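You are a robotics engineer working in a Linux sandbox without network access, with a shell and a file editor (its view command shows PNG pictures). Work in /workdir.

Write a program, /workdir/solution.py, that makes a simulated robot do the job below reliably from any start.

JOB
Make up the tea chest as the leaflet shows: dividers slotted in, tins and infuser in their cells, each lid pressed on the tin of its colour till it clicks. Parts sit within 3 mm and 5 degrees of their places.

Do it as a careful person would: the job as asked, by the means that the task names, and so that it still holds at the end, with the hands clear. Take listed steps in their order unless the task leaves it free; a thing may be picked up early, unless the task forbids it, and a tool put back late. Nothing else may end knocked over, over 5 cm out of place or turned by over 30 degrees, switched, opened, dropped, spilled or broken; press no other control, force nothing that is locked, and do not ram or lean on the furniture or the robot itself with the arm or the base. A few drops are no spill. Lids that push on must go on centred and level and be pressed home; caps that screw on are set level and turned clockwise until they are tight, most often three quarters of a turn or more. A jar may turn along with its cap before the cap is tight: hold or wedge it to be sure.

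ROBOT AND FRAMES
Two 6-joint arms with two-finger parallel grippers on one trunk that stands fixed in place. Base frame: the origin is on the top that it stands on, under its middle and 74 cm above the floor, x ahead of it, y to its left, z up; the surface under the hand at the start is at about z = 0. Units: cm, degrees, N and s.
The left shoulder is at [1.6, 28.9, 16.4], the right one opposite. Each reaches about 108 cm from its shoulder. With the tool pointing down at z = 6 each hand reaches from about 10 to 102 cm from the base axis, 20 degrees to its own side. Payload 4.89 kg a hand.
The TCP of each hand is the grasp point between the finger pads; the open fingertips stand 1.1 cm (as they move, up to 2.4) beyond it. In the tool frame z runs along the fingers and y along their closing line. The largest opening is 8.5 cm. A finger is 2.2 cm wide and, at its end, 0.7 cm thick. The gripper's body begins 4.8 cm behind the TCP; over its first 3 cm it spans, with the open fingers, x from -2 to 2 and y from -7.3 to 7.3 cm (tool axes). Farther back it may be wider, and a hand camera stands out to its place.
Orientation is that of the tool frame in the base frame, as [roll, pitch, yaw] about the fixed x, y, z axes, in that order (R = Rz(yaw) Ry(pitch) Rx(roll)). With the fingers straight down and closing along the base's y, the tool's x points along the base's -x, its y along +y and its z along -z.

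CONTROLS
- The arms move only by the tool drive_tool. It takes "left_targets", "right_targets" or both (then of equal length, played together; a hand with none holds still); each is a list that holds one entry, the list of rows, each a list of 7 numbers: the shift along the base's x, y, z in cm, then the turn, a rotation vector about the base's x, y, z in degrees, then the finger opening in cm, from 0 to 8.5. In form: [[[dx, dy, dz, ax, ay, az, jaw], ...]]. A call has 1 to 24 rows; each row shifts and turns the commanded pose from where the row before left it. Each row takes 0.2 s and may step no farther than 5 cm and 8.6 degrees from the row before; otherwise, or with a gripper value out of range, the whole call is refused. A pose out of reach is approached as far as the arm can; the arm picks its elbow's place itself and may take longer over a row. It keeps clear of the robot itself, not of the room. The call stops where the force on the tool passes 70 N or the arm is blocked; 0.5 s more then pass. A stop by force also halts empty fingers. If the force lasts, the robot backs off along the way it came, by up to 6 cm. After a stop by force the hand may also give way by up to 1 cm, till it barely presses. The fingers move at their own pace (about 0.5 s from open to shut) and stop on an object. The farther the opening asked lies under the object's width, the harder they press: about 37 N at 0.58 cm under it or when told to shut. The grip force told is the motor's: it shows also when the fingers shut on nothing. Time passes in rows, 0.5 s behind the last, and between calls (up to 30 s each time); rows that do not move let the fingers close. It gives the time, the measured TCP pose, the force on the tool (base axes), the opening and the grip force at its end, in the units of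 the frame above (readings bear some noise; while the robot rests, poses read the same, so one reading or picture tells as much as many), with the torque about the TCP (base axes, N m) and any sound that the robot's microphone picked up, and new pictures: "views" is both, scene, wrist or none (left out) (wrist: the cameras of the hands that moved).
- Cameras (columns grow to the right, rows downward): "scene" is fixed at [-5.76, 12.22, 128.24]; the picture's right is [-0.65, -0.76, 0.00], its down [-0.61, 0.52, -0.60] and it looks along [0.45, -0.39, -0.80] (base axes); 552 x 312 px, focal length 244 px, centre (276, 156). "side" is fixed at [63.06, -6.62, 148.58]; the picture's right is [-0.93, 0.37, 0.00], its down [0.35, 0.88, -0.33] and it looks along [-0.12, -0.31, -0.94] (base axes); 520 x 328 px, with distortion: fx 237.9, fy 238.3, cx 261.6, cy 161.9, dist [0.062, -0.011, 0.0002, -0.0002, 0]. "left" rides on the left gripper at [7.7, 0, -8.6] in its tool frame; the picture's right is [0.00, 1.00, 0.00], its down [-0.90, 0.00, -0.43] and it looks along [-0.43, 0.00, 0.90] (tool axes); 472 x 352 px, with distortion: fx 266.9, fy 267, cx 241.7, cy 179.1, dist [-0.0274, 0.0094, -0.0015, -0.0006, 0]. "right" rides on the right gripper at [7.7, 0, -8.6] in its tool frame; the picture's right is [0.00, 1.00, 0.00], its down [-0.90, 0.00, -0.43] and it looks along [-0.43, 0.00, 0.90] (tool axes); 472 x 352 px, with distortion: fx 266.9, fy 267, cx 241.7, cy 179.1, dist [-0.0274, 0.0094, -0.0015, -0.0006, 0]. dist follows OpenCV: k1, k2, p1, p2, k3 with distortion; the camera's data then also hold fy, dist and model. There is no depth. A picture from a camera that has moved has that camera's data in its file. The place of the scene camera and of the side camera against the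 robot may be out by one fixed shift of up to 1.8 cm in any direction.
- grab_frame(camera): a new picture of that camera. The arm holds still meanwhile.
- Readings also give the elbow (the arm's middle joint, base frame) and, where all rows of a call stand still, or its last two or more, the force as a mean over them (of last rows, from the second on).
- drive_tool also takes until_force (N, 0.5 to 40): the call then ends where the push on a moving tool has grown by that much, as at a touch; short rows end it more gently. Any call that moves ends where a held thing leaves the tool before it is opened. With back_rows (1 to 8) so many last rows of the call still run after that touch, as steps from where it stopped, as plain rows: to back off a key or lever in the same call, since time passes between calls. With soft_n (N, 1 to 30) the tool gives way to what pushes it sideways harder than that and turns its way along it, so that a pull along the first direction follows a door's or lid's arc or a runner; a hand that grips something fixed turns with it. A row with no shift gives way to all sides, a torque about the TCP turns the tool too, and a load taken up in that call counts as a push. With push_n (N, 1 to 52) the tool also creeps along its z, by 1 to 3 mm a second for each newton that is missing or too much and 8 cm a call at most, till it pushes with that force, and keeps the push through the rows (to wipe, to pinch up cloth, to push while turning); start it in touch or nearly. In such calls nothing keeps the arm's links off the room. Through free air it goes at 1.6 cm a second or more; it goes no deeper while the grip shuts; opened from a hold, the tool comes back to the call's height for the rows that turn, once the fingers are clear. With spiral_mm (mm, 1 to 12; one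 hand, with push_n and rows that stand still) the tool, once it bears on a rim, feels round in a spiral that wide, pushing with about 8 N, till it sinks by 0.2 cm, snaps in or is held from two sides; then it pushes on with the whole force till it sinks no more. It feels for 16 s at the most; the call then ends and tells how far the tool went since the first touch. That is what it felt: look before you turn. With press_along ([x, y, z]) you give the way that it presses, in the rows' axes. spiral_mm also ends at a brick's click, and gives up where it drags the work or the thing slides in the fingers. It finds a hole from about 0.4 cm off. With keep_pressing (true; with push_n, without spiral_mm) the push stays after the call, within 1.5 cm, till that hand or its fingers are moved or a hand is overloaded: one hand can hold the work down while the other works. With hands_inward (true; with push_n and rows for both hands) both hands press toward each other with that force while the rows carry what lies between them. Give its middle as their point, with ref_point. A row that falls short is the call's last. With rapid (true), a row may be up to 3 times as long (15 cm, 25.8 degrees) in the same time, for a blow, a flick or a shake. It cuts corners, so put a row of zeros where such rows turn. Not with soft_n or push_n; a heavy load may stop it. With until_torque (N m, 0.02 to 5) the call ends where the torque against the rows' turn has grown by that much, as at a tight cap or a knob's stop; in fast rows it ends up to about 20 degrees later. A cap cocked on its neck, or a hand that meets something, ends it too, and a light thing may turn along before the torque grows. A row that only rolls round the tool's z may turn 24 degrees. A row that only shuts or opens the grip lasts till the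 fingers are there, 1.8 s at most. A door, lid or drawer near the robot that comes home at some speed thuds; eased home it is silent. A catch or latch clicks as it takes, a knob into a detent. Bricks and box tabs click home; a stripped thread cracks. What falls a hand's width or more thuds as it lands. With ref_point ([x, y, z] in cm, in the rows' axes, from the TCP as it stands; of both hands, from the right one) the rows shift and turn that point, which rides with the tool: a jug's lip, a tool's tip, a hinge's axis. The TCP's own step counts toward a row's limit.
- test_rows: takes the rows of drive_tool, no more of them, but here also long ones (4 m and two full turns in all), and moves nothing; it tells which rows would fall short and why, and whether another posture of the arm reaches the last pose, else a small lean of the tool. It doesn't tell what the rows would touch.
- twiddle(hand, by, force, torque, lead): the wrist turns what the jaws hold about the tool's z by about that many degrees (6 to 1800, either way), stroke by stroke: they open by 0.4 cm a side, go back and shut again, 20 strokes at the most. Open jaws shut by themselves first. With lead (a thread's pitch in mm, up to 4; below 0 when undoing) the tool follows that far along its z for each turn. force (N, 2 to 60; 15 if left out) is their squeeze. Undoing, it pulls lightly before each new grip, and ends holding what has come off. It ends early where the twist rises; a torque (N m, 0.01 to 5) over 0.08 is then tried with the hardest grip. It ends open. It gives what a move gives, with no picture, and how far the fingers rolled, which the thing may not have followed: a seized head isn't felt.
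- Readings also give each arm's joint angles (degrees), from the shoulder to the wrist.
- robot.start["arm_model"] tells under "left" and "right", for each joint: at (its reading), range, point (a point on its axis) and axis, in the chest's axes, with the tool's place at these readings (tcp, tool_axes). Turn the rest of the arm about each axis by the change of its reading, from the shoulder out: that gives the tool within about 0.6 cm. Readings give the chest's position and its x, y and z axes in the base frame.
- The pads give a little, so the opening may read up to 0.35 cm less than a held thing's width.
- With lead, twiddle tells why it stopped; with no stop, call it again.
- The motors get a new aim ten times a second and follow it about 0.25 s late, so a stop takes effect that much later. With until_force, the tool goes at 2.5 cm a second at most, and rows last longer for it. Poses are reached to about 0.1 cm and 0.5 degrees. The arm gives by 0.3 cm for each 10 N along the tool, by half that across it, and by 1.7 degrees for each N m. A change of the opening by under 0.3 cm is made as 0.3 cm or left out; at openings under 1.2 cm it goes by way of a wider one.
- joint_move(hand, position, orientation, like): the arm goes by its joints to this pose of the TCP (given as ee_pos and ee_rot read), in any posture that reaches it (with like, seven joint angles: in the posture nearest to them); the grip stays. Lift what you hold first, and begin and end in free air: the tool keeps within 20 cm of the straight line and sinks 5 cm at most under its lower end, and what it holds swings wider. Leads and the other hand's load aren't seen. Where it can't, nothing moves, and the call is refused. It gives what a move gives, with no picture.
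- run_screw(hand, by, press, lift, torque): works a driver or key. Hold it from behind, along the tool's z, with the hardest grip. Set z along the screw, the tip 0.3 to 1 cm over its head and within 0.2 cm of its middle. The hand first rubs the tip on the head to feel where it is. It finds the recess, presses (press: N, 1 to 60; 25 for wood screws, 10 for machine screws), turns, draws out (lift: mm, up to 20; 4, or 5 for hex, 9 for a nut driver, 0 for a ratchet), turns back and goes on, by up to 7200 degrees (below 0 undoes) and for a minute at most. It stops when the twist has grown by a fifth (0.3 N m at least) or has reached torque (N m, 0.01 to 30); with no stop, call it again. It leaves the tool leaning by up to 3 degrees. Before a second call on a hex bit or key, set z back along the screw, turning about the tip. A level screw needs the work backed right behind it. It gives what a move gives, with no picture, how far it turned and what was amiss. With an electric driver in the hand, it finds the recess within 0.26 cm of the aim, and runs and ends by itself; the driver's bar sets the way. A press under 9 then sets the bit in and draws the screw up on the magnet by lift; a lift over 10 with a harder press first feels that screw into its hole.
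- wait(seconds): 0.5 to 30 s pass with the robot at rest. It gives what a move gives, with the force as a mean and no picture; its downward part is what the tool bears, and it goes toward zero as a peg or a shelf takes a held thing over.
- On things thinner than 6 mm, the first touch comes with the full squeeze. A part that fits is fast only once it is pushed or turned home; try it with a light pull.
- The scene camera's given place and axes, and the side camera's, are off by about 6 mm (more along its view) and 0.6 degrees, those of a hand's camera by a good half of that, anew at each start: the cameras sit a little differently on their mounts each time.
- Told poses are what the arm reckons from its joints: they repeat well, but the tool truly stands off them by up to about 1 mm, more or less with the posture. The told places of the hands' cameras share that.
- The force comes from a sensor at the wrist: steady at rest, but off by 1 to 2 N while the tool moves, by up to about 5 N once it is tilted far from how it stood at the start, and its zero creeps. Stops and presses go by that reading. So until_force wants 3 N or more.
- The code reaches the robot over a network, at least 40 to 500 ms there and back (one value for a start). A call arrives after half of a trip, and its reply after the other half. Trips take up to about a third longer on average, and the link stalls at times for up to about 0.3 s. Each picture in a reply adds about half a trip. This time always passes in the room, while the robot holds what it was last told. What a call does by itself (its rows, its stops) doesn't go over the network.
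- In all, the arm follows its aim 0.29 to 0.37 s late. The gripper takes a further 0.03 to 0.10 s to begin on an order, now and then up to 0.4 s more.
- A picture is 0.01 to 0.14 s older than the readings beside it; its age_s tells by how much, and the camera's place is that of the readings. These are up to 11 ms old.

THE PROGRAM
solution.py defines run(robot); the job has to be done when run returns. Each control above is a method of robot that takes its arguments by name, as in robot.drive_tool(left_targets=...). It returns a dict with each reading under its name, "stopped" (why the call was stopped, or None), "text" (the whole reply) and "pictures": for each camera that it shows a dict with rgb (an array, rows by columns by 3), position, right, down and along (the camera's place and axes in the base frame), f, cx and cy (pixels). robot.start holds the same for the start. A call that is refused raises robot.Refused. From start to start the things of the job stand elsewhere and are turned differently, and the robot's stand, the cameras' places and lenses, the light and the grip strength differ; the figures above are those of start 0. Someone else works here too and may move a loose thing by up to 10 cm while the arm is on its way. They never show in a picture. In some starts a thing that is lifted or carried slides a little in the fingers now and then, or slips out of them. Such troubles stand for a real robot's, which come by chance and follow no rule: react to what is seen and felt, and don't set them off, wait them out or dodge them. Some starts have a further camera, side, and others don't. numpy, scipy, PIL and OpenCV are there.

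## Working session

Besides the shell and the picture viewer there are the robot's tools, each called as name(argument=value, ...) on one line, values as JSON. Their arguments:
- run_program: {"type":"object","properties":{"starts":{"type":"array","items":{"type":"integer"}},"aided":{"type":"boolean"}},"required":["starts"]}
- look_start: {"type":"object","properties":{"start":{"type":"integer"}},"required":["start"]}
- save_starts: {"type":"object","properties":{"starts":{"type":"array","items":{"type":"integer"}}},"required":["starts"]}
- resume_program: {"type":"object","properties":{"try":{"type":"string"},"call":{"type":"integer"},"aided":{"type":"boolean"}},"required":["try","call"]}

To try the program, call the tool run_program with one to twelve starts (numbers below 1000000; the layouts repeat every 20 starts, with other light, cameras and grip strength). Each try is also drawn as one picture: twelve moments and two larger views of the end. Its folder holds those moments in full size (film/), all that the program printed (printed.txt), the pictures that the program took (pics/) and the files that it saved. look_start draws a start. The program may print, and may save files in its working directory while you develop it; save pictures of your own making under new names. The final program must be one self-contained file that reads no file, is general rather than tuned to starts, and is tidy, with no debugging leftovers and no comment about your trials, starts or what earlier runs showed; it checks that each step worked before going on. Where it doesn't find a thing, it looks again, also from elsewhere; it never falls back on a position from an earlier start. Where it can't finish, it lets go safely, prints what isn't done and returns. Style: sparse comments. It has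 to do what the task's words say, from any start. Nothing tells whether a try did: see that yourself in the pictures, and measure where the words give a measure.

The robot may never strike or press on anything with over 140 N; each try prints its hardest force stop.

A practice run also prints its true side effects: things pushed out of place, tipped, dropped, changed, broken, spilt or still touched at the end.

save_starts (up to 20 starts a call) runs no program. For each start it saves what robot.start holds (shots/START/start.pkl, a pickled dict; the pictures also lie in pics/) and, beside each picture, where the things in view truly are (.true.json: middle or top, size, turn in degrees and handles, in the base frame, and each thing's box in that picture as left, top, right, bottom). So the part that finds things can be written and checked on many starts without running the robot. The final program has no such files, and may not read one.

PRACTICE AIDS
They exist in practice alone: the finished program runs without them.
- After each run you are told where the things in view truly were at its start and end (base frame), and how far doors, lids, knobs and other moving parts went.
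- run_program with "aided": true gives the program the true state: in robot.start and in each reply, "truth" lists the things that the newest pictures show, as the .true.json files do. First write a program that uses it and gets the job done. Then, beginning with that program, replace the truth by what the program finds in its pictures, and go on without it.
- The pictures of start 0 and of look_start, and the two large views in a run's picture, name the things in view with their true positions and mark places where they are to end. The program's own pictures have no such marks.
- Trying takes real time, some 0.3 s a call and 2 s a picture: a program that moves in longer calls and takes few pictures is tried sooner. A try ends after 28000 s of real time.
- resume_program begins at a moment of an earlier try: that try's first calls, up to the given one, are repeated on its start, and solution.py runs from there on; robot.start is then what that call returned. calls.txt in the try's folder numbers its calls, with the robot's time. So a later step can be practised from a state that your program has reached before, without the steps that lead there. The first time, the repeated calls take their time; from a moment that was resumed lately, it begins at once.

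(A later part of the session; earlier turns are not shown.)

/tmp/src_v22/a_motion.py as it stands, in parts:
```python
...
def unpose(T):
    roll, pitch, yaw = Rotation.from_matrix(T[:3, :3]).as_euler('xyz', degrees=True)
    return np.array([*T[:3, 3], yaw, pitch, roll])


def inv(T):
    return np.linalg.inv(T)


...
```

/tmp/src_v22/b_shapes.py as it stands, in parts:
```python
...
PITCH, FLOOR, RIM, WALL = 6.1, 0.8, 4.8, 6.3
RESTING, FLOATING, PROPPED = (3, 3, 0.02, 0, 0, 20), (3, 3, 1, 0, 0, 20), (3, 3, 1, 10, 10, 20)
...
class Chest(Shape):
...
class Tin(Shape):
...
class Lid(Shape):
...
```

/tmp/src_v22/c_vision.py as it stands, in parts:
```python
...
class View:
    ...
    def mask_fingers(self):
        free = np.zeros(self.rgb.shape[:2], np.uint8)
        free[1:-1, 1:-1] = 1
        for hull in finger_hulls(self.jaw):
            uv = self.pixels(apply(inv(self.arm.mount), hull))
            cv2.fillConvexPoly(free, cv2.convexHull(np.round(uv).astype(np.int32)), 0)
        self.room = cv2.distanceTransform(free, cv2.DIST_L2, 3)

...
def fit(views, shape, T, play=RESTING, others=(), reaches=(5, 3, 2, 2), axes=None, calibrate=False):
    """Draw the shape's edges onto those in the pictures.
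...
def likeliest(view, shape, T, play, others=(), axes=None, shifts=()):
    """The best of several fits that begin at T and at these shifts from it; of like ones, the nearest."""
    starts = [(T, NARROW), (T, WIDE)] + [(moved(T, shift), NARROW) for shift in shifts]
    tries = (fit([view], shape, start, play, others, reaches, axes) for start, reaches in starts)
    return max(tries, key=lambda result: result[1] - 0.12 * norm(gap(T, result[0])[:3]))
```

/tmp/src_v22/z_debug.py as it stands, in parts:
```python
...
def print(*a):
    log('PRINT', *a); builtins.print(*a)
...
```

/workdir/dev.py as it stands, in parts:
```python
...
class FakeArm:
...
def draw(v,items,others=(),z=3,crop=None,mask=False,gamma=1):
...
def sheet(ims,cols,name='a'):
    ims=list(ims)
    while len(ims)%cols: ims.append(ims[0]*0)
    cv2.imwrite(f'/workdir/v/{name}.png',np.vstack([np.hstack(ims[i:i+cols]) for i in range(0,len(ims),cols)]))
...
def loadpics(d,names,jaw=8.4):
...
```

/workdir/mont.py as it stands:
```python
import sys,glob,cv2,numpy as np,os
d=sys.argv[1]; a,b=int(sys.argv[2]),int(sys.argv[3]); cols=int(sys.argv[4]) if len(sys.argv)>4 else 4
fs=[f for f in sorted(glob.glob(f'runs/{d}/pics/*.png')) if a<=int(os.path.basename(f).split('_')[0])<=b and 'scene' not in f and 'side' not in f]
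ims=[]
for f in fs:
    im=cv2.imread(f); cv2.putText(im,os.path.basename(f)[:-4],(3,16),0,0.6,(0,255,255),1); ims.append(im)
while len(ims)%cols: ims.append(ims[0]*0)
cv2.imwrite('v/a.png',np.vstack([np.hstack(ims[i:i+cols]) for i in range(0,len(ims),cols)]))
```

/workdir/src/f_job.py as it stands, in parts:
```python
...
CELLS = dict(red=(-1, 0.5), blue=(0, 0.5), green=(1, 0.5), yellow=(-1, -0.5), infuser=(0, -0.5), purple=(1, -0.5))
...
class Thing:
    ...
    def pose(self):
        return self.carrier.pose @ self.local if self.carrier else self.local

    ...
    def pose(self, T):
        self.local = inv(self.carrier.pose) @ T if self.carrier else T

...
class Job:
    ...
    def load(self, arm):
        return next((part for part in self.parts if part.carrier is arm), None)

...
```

```bash
cd /workdir && ls runs/042_start70/pics/*.png | xargs -n1 basename | tr '\n' ' '; echo; cat runs/042_start70/pics/060_right.json; cat dev.py; cat src/z_debug.py; cat build.sh; python mont.py 042_start70 370 460 4
```

```text
000_left.png 000_right.png 000_scene.png 000_side.png 008_left.png 012_left.png 015_left.png 021_right.png 025_right.png 028_right.png 036_left.png 040_left.png 044_left.png 048_left.png 052_left.png 059_right.png 063_right.png 067_right.png 071_right.png 074_right.png 081_right.png 085_right.png 091_right.png 107_right.png 113_right.png 117_right.png 130_right.png 133_right.png 138_right.png 145_right.png 158_right.png 163_right.png 167_right.png 174_right.png 184_right.png 188_left.png 193_left.png 198_left.png 208_left.png 211_left.png 216_left.png 221_left.png 231_left.png 234_left.png 239_left.png 244_left.png 254_left.png 274_right.png 278_right.png 283_right.png 294_right.png 319_right.png 323_right.png 328_right.png 338_right.png 347_right.png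 351_right.png 355_right.png 365_right.png 373_left.png 376_left.png 380_left.png 383_left.png 387_left.png 392_left.png 401_left.png 405_left.png 409_left.png 414_left.png 424_left.png 431_right.png 435_right.png 440_right.png 450_right.png 459_right.png 463_right.png 467_right.png 476_right.png 485_left.png 489_left.png 495_left.png 505_left.png 
import pickle, glob, sys
for f in sorted(glob.glob('/workdir/src/[a-y]_*.py')): exec(open(f).read())
np.set_printoptions(suppress=True,precision=3,linewidth=170)
class FakeArm:
    def __init__(s,n): s.name=n; s.mount=MOUNT.copy(); s.gain=np.ones(3)
def load(path):
    o=pickle.load(open(path,'rb')); arms={n:FakeArm(n) for n in ('left','right')}
    V=[]
    for d in o:
        v=View(arms[d['arm']],d['pic'],d['tool'],d['jaw']); v.tag=d.get('tag'); v.truth=d.get('truth'); v.raw=d['pic']['rgb']; v.jaw=d['jaw']; V.append(v)
    return arms,V
def tpose(t): return pose(t['centre'][0],t['centre'][1],t['foot_top_z'][0],t['yaw'])
def truth(V,name):
    for v in V:
        for t in v.truth:
            if t['name']==name: return tpose(t)
def draw(v,items,others=(),z=3,crop=None,mask=False,gamma=1):
    im=cv2.resize(v.raw[:,:,::-1],None,fx=z,fy=z,interpolation=cv2.INTER_CUBIC)
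    if gamma!=1: im=(255*(im/255.)**gamma).astype(np.uint8)
    if mask:
        m=cv2.resize((v.room>0).astype(np.uint8),None,fx=z,fy=z,interpolation=cv2.INTER_NEAREST)
        cs,_=cv2.findContours(m,cv2.RETR_LIST,cv2.CHAIN_APPROX_NONE); cv2.drawContours(im,cs,-1,(255,0,255),1)
    allu=[]
    for sh,T in items:
        P,uv,n,w=v.edges(sh,T,others); allu.append(uv)
        for p in (uv+.5)*z-.5: cv2.circle(im,(int(p[0]*16),int(p[1]*16)),16,(255,255,0),-1,cv2.LINE_AA,4)
    if crop:
        c=(v.project(apply(items[0][1],(0,0,items[0][0].half[2]*1.3)))*z).astype(int); h=crop*z
        im=cv2.copyMakeBorder(im,2000,2000,2000,2000,0)[2000+c[1]-h:2000+c[1]+h,2000+c[0]-h:2000+c[0]+h]
    return im
def sheet(ims,cols,name='a'):
    ims=list(ims)
    while len(ims)%cols: ims.append(ims[0]*0)
    cv2.imwrite(f'/workdir/v/{name}.png',np.vstack([np.hstack(ims[i:i+cols]) for i in range(0,len(ims),cols)]))
def calib(arms,V,verbose=False):
    C=truth(V,'wooden tea chest'); out={}
    for n,a in arms.items():
        vs=[v for v in V if v.arm is a and v.tag in ('chest','survey')]
        T,sh,seen=fit(vs,Chest(),C,reaches=(12,8,5,3,2,2),calibrate=True)
        for v in V: v.mask_fingers()
        T,sh,seen=fit(vs,Chest(),T,reaches=(2,2),calibrate=True)
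        out[n]=T
        if verbose:
            print(n,unpose(T),'share %.2f'%sh,gap(np.eye(4),inv(MOUNT)@a.mount))
            print('   ',np.array([gap(T,fit([v],Chest(),T,reaches=(2,2))[0])[[0,1,5]] for v in vs]).T.round(3).tolist())
    return out
def mk(name,half):
    return {'Chest':Chest,'Tin':Tin,'Lid':Lid,'Infuser':Infuser}[name]() if name not in ('Divider','Flat') else {'Divider':lambda d:d,'Flat':Flat}[name](Divider(2*half,(-3.05,3.05) if half>8 else ()))
def loadrun(d):
    o=pickle.load(open(f'/workdir/runs/{d}/views.pkl','rb')); V=[]
    for x in o:
        a=FakeArm(x['arm']); a.mount=x['mount']; v=View(a,x['pic'],x['tool'],x['jaw']); v.raw=x['pic']['rgb']; v.truth=x['truth']; v.fits=x['fits']; v.world=x['world']; v.n=len(V); V.append(v)
    return V
def show(V,idx,z=2,cols=2,fits=True,name='a',gamma=.85):
    ims=[]
    for i in idx:
        v=V[i]; im=draw(v,[(mk(f[0],f[1]),f[3]) for f in v.fits] if fits else [],z=z,gamma=gamma)
        cv2.putText(im,str(i),(5,25),0,.8,(255,255,255),2); ims.append(im)
    sheet(ims,cols,name)
def loadpics(d,names,jaw=8.4):
    import json
    V=[]
    for n in names:
        f=glob.glob(f'/workdir/runs/{d}/pics/{n:03d}_*.json')[0]; j=json.load(open(f)); j['rgb']=cv2.imread(f[:-4]+'png')[:,:,::-1].copy()
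        C=np.eye(4); C[:3,:3]=np.array([j['right'],j['down'],j['along']]).T; C[:3,3]=j['position']
        v=View(FakeArm('x'),j,C@inv(MOUNT),jaw); v.raw=j['rgb']; v.n=len(V); V.append(v)
    return V


# ---- development only ----
import pickle, traceback, builtins, time
import warnings; warnings.simplefilter('ignore')
np.set_printoptions(suppress=True, precision=3, linewidth=200)
LOG = open('log.txt', 'w')
VIEWS, TRUTH = [], {}
def log(*a):
    LOG.write(' '.join(map(str, a)) + '\n'); LOG.flush()
def print(*a):
    log('PRINT', *a); builtins.print(*a)
def tpose(t): return pose(t['centre'][0], t['centre'][1], t['foot_top_z'][0], t['yaw'])
CALLS = [0]
class Proxy:
    def __init__(s, r): s.r = r; s.start = r.start; s.Refused = r.Refused
    def __getattr__(s, k):
        f = getattr(s.r, k)
        def g(**kw):
            CALLS[0] += 1
            d = f(**kw)
            n = 'left' if 'left_targets' in kw else 'right'
            if k == 'test_rows': log('  #%d test' % CALLS[0], n, d['text'][:100].replace('\n', ' '))
            elif k == 'drive_tool':
                rows = np.array(kw[n + '_targets'][0]); r, p, y = d[n + '_ee_rot']
                extra = [l for l in d['text'].split('\n') if any(w in l.lower() for w in ('sound', 'click', 'heard', 'thud', 'spiral', 'push', 'press'))]
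                log('  #%d t%.0f' % (CALLS[0], d['clock']), n[0], len(rows), rows[:, :3].sum(0).round(2), {a: b for a, b in kw.items() if 'targets' not in a} or '', '->',
                    unpose(pose(*d[n + '_ee_pos'], y, p, r) @ DOWN).round(2), 'w', d[n + '_gripper_width'], 'g', d[n + '_grasp_force'], 'F', d[n + '_wrist_force'], 'M', d[n + '_moment'], (d['stopped'] or '').replace('the force on the tool changed by as much as was asked; the commanded pose now lies where the tool got', 'FELT')[:200], 'HEARD %s' % d['heard'] if 'heard' in d else '')
            for t in d.get('truth') or []:
                key = t['name']
                if key == 'short divider':
                    key = next((q for q in TRUTH if q.startswith(key) and norm(np.array(TRUTH[q]['centre']) - t['centre']) < 2), key + str(len(TRUTH)))
                if t['tilt'] > 3 and TRUTH.get(key) != t: log('    TILTED', t)
                TRUTH[key] = t
            return d
        return g
_snap = Arm.snap
def snap(s):
    v = _snap(s); v.n = len(VIEWS)
    pic = dict(s.reply['pictures'][s.name]); v.pic = pic
    VIEWS.append(dict(arm=s.name, tool=v.tool, jaw=v.jaw, pic=pic, truth=s.reply.get('truth'), mount=s.mount.copy(), fits=[], call=CALLS[0],
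                      world=[(t.name, None if t.local is None else t.pose.copy(), getattr(t.carrier, 'name', None)) for t in JOB[0].things]))
    held = JOB[0].load(s)
    tr = [t for t in (s.reply.get('truth') or []) if held and norm(np.array(t['centre']) - apply(held.pose, (0, 0, held.shape.half[2]))) < 1.5]
    log('  view', v.n, *[('truth-belief', (np.array(t['centre']) - apply(held.pose, (0, 0, held.shape.half[2]))).round(2), 'tilt', t['tilt'], t['foot_top_z']) for t in tr])
    return v
Arm.snap = snap
_fit = fit
def fit(views, shape, T, *a, **k):
    out = _fit(views, shape, T, *a, **k)
    g = gap(T, out[0])
    if k.get('axes') is not None: g = np.r_[k['axes'][:3, :3].T @ g[:3], k['axes'][:3, :3].T @ g[3:]]
    log('    fit', type(shape).__name__, [v.n for v in views], 'held' if k.get('axes') is not None else '', unpose(out[0]).round(2), 'd', g.round(2), 'share %.2f seen %.0f' % out[1:])
    for v in views: VIEWS[v.n]['fits'].append((type(shape).__name__, float(shape.half[0]), T, out[0], out[1], out[2]))
    return out
def _wrap(cls, name):
    f = getattr(cls, name)
    def g(s, *a, **k):
        log(name.upper(), *[getattr(x, 'name', '') for x in a])
        return f(s, *a, **k)
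    setattr(cls, name, g)
for _n in ('pick', 'put', 'calibrate', 'find', 'press', 'check', 'recognise', 'face_plate', 'level', 'recover', 'set_down', 'leave', 'hand_over'):
    if hasattr(Job, _n): _wrap(Job, _n)
_settle = Arm.settle
def settle(s, T, points, *a, **k):
    c = CALLS[0]; r = _settle(s, T, points, *a, **k)
    log('    settled in', CALLS[0] - c, 'miss', (apply(T, points) - apply(s.pose, points)).round(3).tolist(), gap(s.pose, T)[3:].round(2))
    return r
Arm.settle = settle
_shift = Job.seeming_shift
def shift(s, p, v, T):
    r = _shift(s, p, v, T); log('    APPARENT', p.name, 'held' if p.held else 'CHECK', np.round(r, 2)); return r
Job.seeming_shift = shift
JOB = []
_init = Job.__init__
def init(s, r): JOB.append(s); _init(s, r)
Job.__init__ = init
_run = run
def run(robot):
    try:
        _run(Proxy(robot))
    except Exception:
        log(traceback.format_exc()); builtins.print(traceback.format_exc()[-120:])
    for v in VIEWS:
        v['pic']['rgb'] = np.array(v['pic']['rgb'])
    log('CPU', time.process_time())
    pickle.dump(VIEWS, open('views.pkl', 'wb'))
def lay(job, part, x, y, level, yaw):
    holds = part.shape.holds; part.shape.holds = part.shape.slanted_holds[:1]
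    spot, part.spot = part.spot, inv(part.home.pose) @ part.pose
    sq, part.shape.squeeze = part.shape.squeeze, 0.8
    job.pick(part); part.shape.holds = holds; part.spot = spot; part.shape.squeeze = sq
    arm = part.carrier
    for dy in (0, 20, -20, 40, -40, 60, -60):
        L = pose(x, y, level, yaw + dy) @ Lying(part.shape).stances[0]
        T = min((L @ t @ inv(part.local) for t in part.turns()), key=lambda T: T[2, 2] + abs(T[2, 1]))
        if arm.reaches(*job.way(arm, raised(T, 5)), T): break
    job.travel(arm, raised(T, 5)); arm.feel(raised(T, -1), 4); arm.grip(7.5); arm.move(raised(arm.aim, 9))
    part.pass_to(None); part.pose = part.origin
def topple(job, part, x, y, level, yaw, roll):
    if not part.held: job.pick(part)
    arm = part.carrier
    T = pose(x, y, level + 0.5, yaw, 0, roll) @ inv(part.local)
    job.travel(arm, raised(T, 3)); arm.move(T); arm.grip(8); arm.move(arm.aim @ pose(z=-6)); arm.move(raised(arm.aim, 6))
    part.pass_to(None); part.pose = pose(x, y, 0.8, yaw)
#!/bin/bash
cd /workdir
if [ "$1" = final ]; then cat src/[a-y]_*.py > solution.py; else cat src/[a-z]_*.py > solution.py; fi
python -m py_compile solution.py && wc -l solution.pycat: runs/042_start70/pics/060_right.json: No such file or directory
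```

View /workdir/v/a.png

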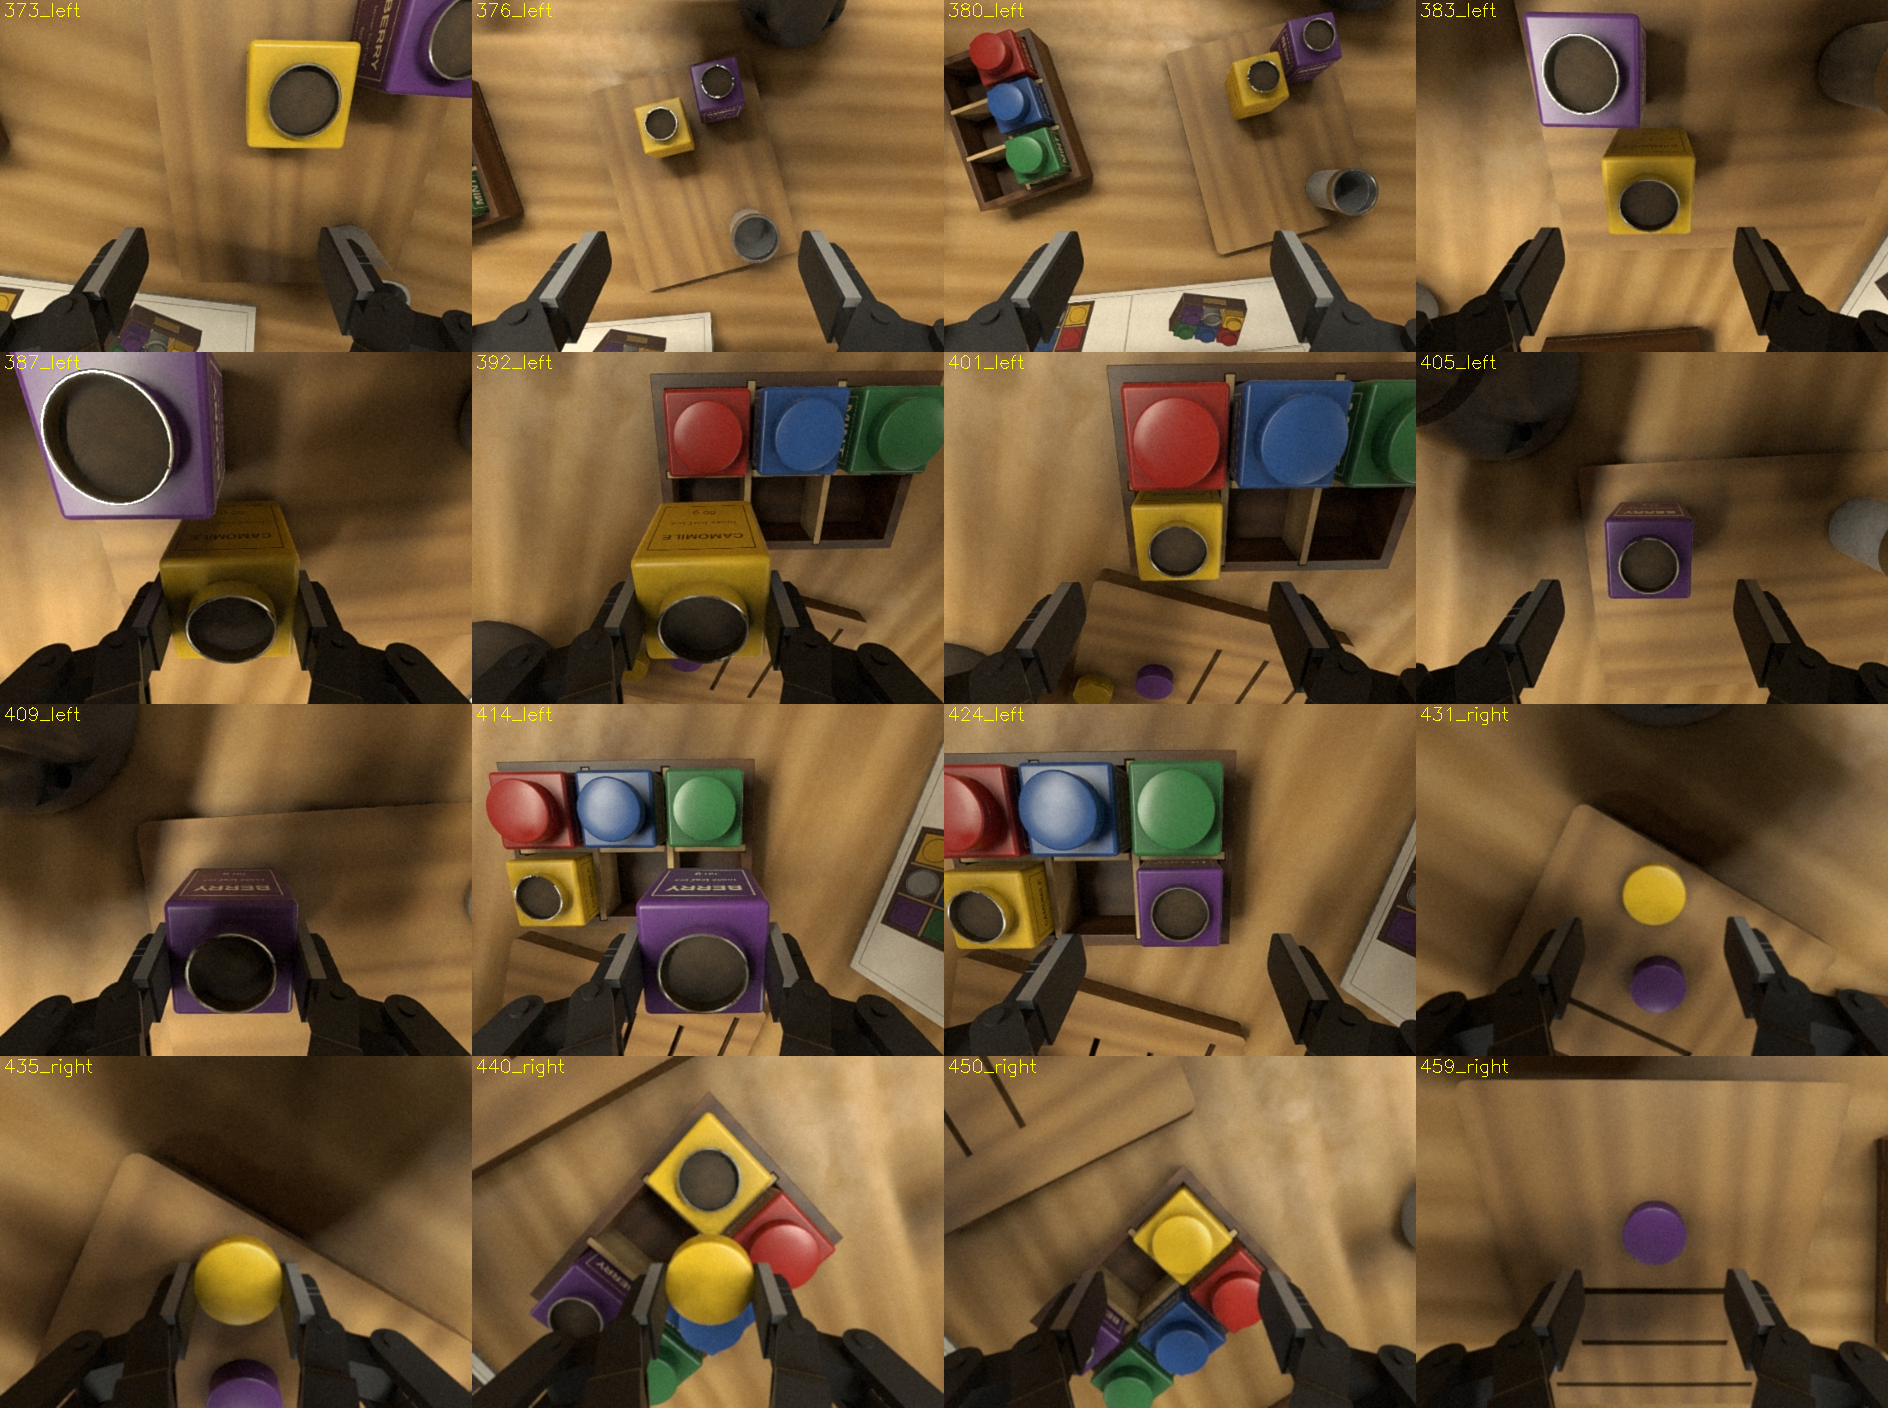

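```bash
cd /workdir && cat > t40.py <<'E'
from dev import *
import json
run='042_start70'
def views(names, arm, jaws):
    V=[]
    for n,jw in zip(names,jaws):
        v=loadpics(run,[n],jw)[0]; v.arm=arm; V.append(v)
    return V
C0=pose(29.7,-5.5,0,19)
L,R=FakeArm('left'),FakeArm('right')
fs=sorted(glob.glob(f'runs/{run}/pics/0[0-8]*.json'))
for arm,names in ((L,[8,12,15,36,40,44,48,52]),(R,[21,25,28,59,63,67,71,74])):
    V=views(names,arm,[8.4]*9)
    T=C0
    for r in ((12,8,5,3,2,2),(2,2)):
        T,sh,seen=fit(V,Chest(),T,reaches=r,calibrate=True)
        for v in V: v.mask_fingers()
    print(arm.name,unpose(T),round(sh,2))
cells={k:pose(*PITCH*np.array(c),FLOOR) for k,c in CELLS.items()}
ims=[]
for arm,n,jw in ((L,424,8.3),(R,440,4.1),(R,467,4.1),(R,476,7.1),(L,495,5),(L,505,8.3)):
    v=views([n],arm,[jw])[0]
    C=pose(29.65,-5.45,0,19)
    oth=[(Tin(),C@cells[k]) for k in cells if k!='infuser']
    C,sh,seen=likeliest(v,Chest(),C,RESTING,oth)
    T,s2,seen2=likeliest(v,Tin(),C@cells['purple'],RESTING,[(Chest(),C)]+oth[:-1]+([(Lid(),C@cells['purple']@pose(z=6.65))] if n>470 else []))
    print(n,'chest',unpose(C)[[0,1,3]],'%.2f %.0f'%(sh,seen),'tin off (mm)',(10*unpose(inv(C@cells['purple'])@T)[:2]).round(1),'yaw %.1f'%unpose(inv(C)@T)[3],'%.2f %.0f'%(s2,seen2),'abs',unpose(T)[:2])
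    ims.append(draw(v,[(Chest(),C),(Tin(),T)],z=2))
sheet(ims,2)
E
python t40.py
```

```text
left [29.695 -5.433  0.013 19.13   0.     0.   ] 0.86
right [29.827 -5.443 -0.039 19.319  0.     0.   ] 0.81
424 chest [29.653 -5.406 19.235] 0.80 153 tin off (mm) [0.8 0.8] yaw -0.4 0.92 110 abs [36.463 -6.173]
440 chest [29.763 -5.479 19.468] 0.84 157 tin off (mm) [1.5 1.3] yaw -0.3 0.81 58 abs [36.628 -6.153]
467 chest [29.624 -5.447 18.481] 0.71 78 tin off (mm) [2.2 1.2] yaw 0.9 0.91 119 abs [36.545 -6.222]
476 chest [29.799 -5.468 19.112] 0.77 104 tin off (mm) [0.7 1.6] yaw -0.0 0.76 43 abs [36.576 -6.178]
495 chest [29.689 -5.429 19.234] 0.77 153 tin off (mm) [-3.2  6.1] yaw -11.9 0.42 51 abs [35.953 -5.829]
505 chest [29.697 -5.437 19.274] 0.80 142 tin off (mm) [2.  0.7] yaw -1.0 0.47 28 abs [36.63  -6.167]
```

View /workdir/v/a.png

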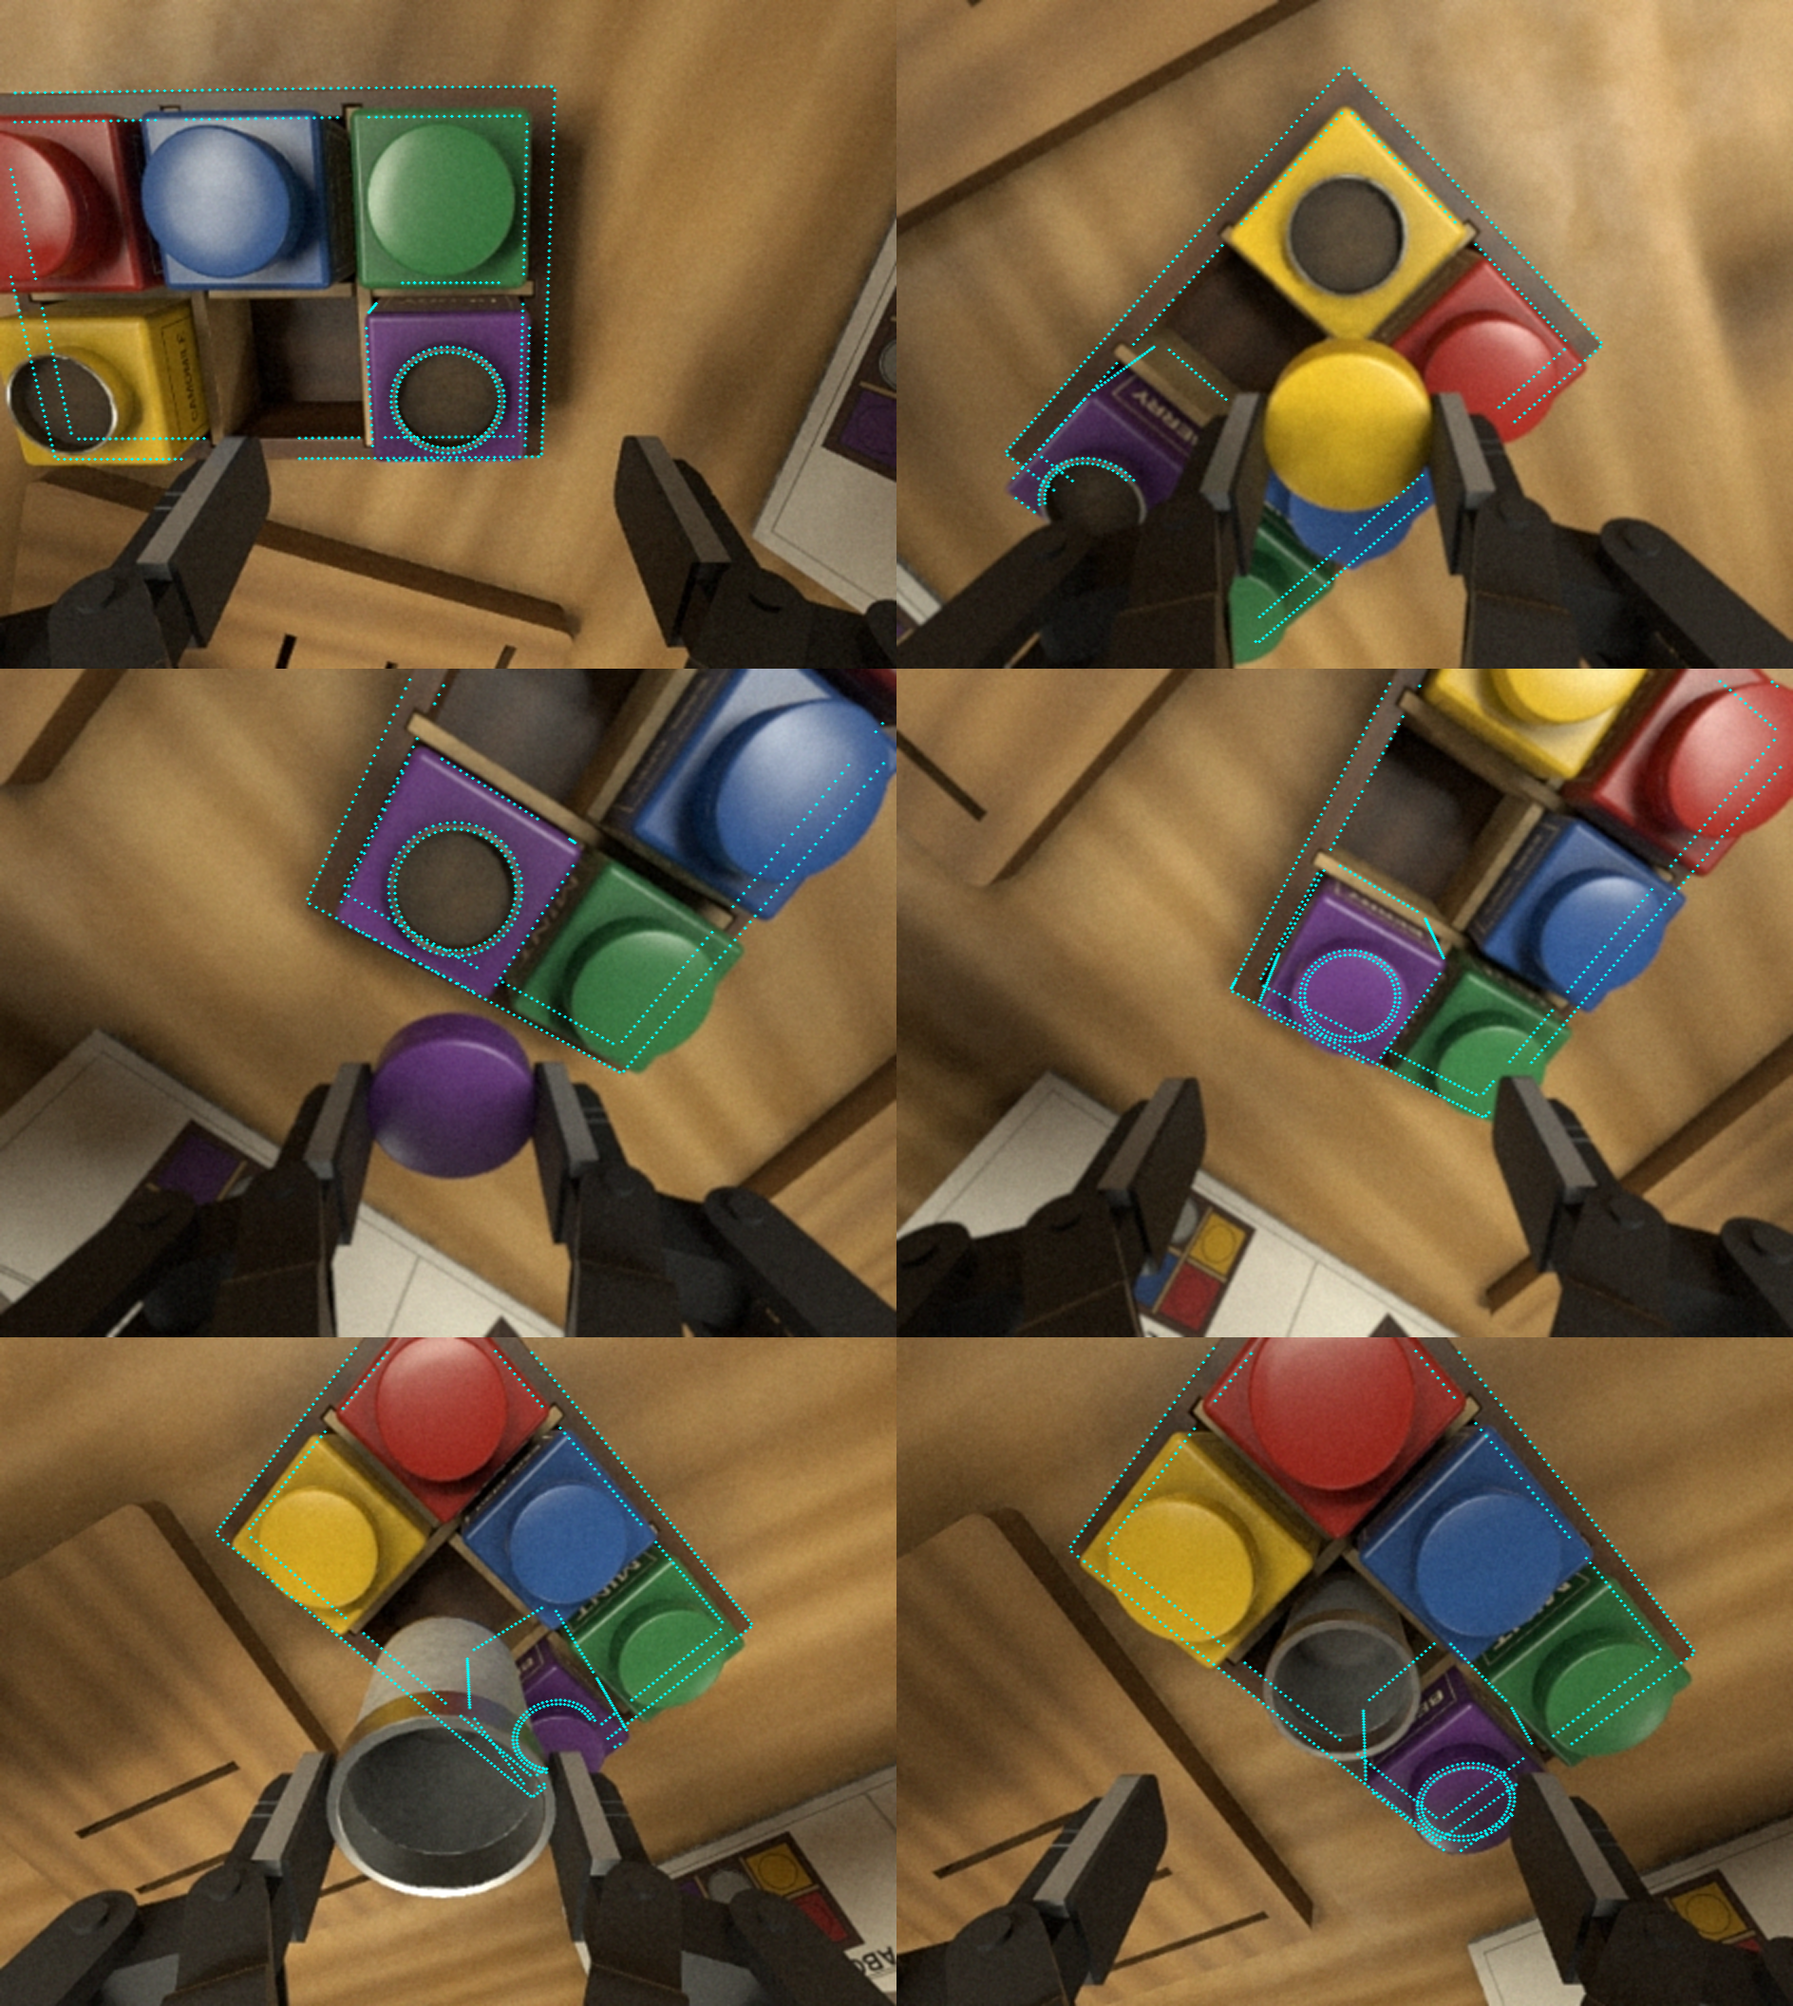

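```bash
cd /workdir && for r in 041_start67 042_start76 042_start73 042_start78 042_start71; do echo $r; ls runs/$r/pics/*.png | xargs -n1 basename | sed 's/.png//;s/_left/L/;s/_right/R/' | tr '\n' ' '; echo; done; python mont.py 042_start76 76 160 4
```

```text
041_start67
000L 000R 000_scene 000_side 010L 014L 018L 023R 027R 031R 038L 042L 046L 050L 054L 060R 064R 068R 072R 075R 080R 085R 091R 111R 117R 122R 128R 134R 139R 153R 159R 163R 185L 188L 194R 199R 204R 217R 220R 224R 230R 239R 243R 247R 252R 259R 264R 268R 279R 285L 289L 296L 300L 303L 307R 310R 313R 318L 321L 324L 328L 333L 342L 345L 349L 355L 366L 369L 374L 379L 388L 409R 413R 417R 432R 440R 444R 450R 460R 468R 473R 478R 488R 497L 501L 506L 514L 518L 523L 528L 538L 546R 551R 555R 566R 574R 579R 583R 593R 601L 606L 611L 620L 
042_start76
000L 000R 000_scene 000_side 008L 011L 015L 020R 024R 027R 035L 039L 043L 047L 051L 057R 061R 065R 069R 072R 077R 082R 089R 108R 114R 118R 133R 139R 143R 162R 165R 169R 175R 185R 188R 193R 198R 209R 214L 218L 223L 233L 236L 241L 246L 256L 259L 263L 269L 278L 282R 286R 292R 301R 310R 314R 319R 329R 337R 342R 346R 355R 364L 368L 374L 384L 389L 393L 400L 409L 421R 426R 430R 440R 449R 453R 457R 467R 476L 480L 485L 497L 
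042_start73
000L 000R 000_scene 000_side 008L 012L 016L 021R 025R 028R 036L 040L 044L 048L 052L 057R 061R 065R 069R 073R 077R 082R 088R 105R 108R 113R 118R 132R 136R 140R 146R 157R 161L 166L 171L 181L 184L 188L 194L 203L 206L 210L 216L 225L 230R 234R 239R 248R 257R 261R 265R 277R 286R 290R 295R 313R 322L 326L 332L 340L 343L 348L 353L 361L 369R 378L 381L 384L 389R 392R 395R 398R 401R 404R 409R 413R 423R 432R 436R 440R 458R 466L 470L 475L 484L 
042_start78
000L 000R 000_scene 000_side 008L 011L 015L 020R 024R 027R 035L 039L 043L 047L 051L 057R 061R 065R 069R 072R 079R 083R 090R 104R 109R 113R 120R 133R 138R 142R 149R 161R 165L 170L 175L 184L 187L 192L 197L 206L 209L 214L 219L 229L 250R 254R 258R 274R 299R 303R 307R 318R 327R 336L 339L 343L 347R 350R 353R 357R 360R 363R 367R 371R 381R 389L 394L 399L 407L 411L 416L 421L 430L 442R 446R 451R 461R 470R 474R 478R 488R 496L 500L 505L 515L 
042_start71
000L 000R 000_scene 000_side 008L 012L 015L 021R 025R 028R 036L 040L 044L 048L 052L 059R 063R 067R 071R 074R 081R 085R 092R 102R 106R 110R 117R 122R 127R 131R 145R 150R 154R 161R 173R 178L 182L 188L 197L 200L 204L 210L 218L 222L 226L 231L 240L 262R 266R 270R 284R 296R 300R 306R 317R 326R 330R 334R 344R 352L 357L 363L 375L 379L 385L 397L 401L 407L 417L 420L 424L 430L 440L 447R 456L 460L 463L 467R 470R 473R 476R 479R 493R 497R 502R 511R 536R 540R 550L 553L 556L 560R 564R 567R 570R 573R 592R 596R 600R 613R 621L 625L 632L 642L 
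```

View /workdir/v/a.png

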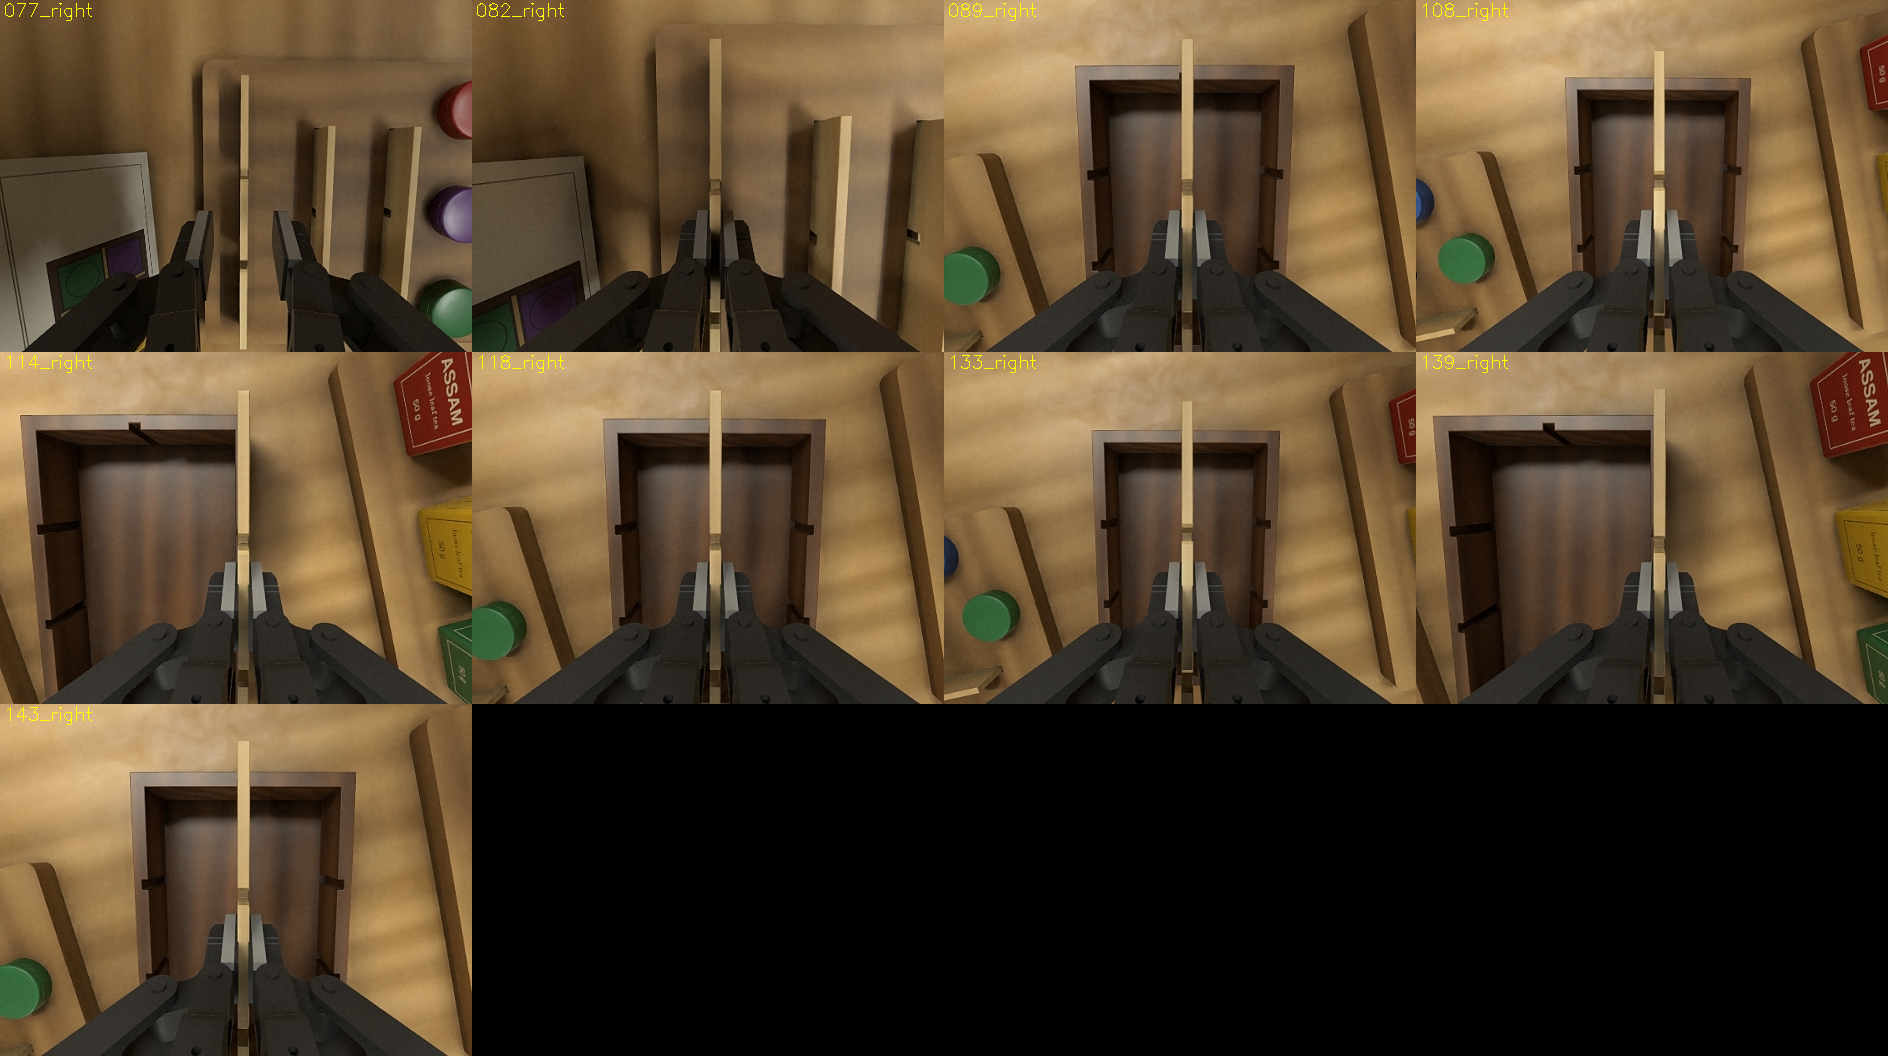

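```bash
cd /workdir && cat runs/042_start76/pics/000_right.json; echo; cat runs/042_start76/pics/089_right.json; echo; ls shots | tr '\n' ' '; python - <<'E'
import pickle
s=pickle.load(open('/workdir/shots/16/start.pkl','rb'))
print({k:v for k,v in s.items() if k.startswith('right_ee')}, {k:v for k,v in s['pictures']['right'].items() if k!='rgb'})
E
ls runs | tr '\n' ' '; ls runs/*/views.pkl | wc -l
```

```text
{"position": [45.98, -16.87, 34.01], "right": [0.0004, 1.0, 0.0001], "down": [0.902, -0.0004, 0.4319], "along": [0.4319, -0.0001, -0.902], "f": 266.9, "cx": 241.7, "cy": 179.1, "fy": 267.0, "dist": [-0.0274, 0.0094, -0.0015, -0.0006, 0], "model": "radial", "age_s": 0.016}
{"position": [25.74, 0.41, 21.27], "right": [0.2847, 0.9586, 0.0017], "down": [0.9518, -0.2828, 0.1189], "along": [0.1145, -0.0322, -0.9929], "f": 266.9, "cx": 241.7, "cy": 179.1, "fy": 267.0, "dist": [-0.0274, 0.0094, -0.0015, -0.0006, 0], "model": "radial", "age_s": 0.024}
0 1 10 11 12 13 14 15 16 17 18 19 2 3 4 5 6 7 8 9 {'right_ee_pos': [52.15, -20.6, 30.06], 'right_ee_rot': [-180.0, 0.0, 180.0]} {'position': array([ 44.48, -20.48,  38.7 ]), 'right': array([2.e-03, 1.e+00, 6.e-04]), 'down': array([ 0.9027, -0.002 ,  0.4304]), 'along': array([ 4.304e-01, -3.000e-04, -9.027e-01]), 'f': 266.9, 'cx': 241.7, 'cy': 179.1, 'fy': 267.0, 'dist': array([-0.0274,  0.0094, -0.0015, -0.0006,  0.    ]), 'model': 'radial', 'age_s': 0.118}
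002_start0 003_start0 004_start0 005_start0 005_start1 005_start15 005_start4 005_start5 005_start9 006_start0 006_start13 006_start5 006_start9 007_start0 008_start0 009_start0 010_start0 011_start0 012_start0 013_start0 014_start0 014_start1 014_start15 014_start4 014_start5 014_start9 015_start9 016_start9 017_start10 017_start11 017_start12 017_start2 017_start3 017_start6 017_start7 017_start8 018_start3 019_start3 020_start3 021_start3 022_start3 023_start11 023_start12 023_start13 023_start14 023_start16 023_start2 024_start13 025_start13 026_start13 027_start13 028_start13 029_start13 030_start13 031_start17 031_start18 031_start19 031_start23 031_start24 031_start25 031_start29 031_start35 032_start40 032_start41 032_start42 032_start43 032_start44 032_start45 032_start46 032_start47 032_start48 032_start49 033_start50 033_start51 033_start52 033_start53 033_start54 033_start55 033_start56 033_start57 033_start58 033_start59 034_start50 035_start54 036_start54 037_start50 038_start50 039_start52 039_start54 039_start55 040_start55 041_start60 041_start61 041_start62 041_start63 041_start64 041_start65 041_start66 041_start67 041_start68 041_start69 042_start70 042_start71 042_start72 042_start73 042_start74 042_start75 042_start76 042_start77 042_start78 042_start79 56
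```

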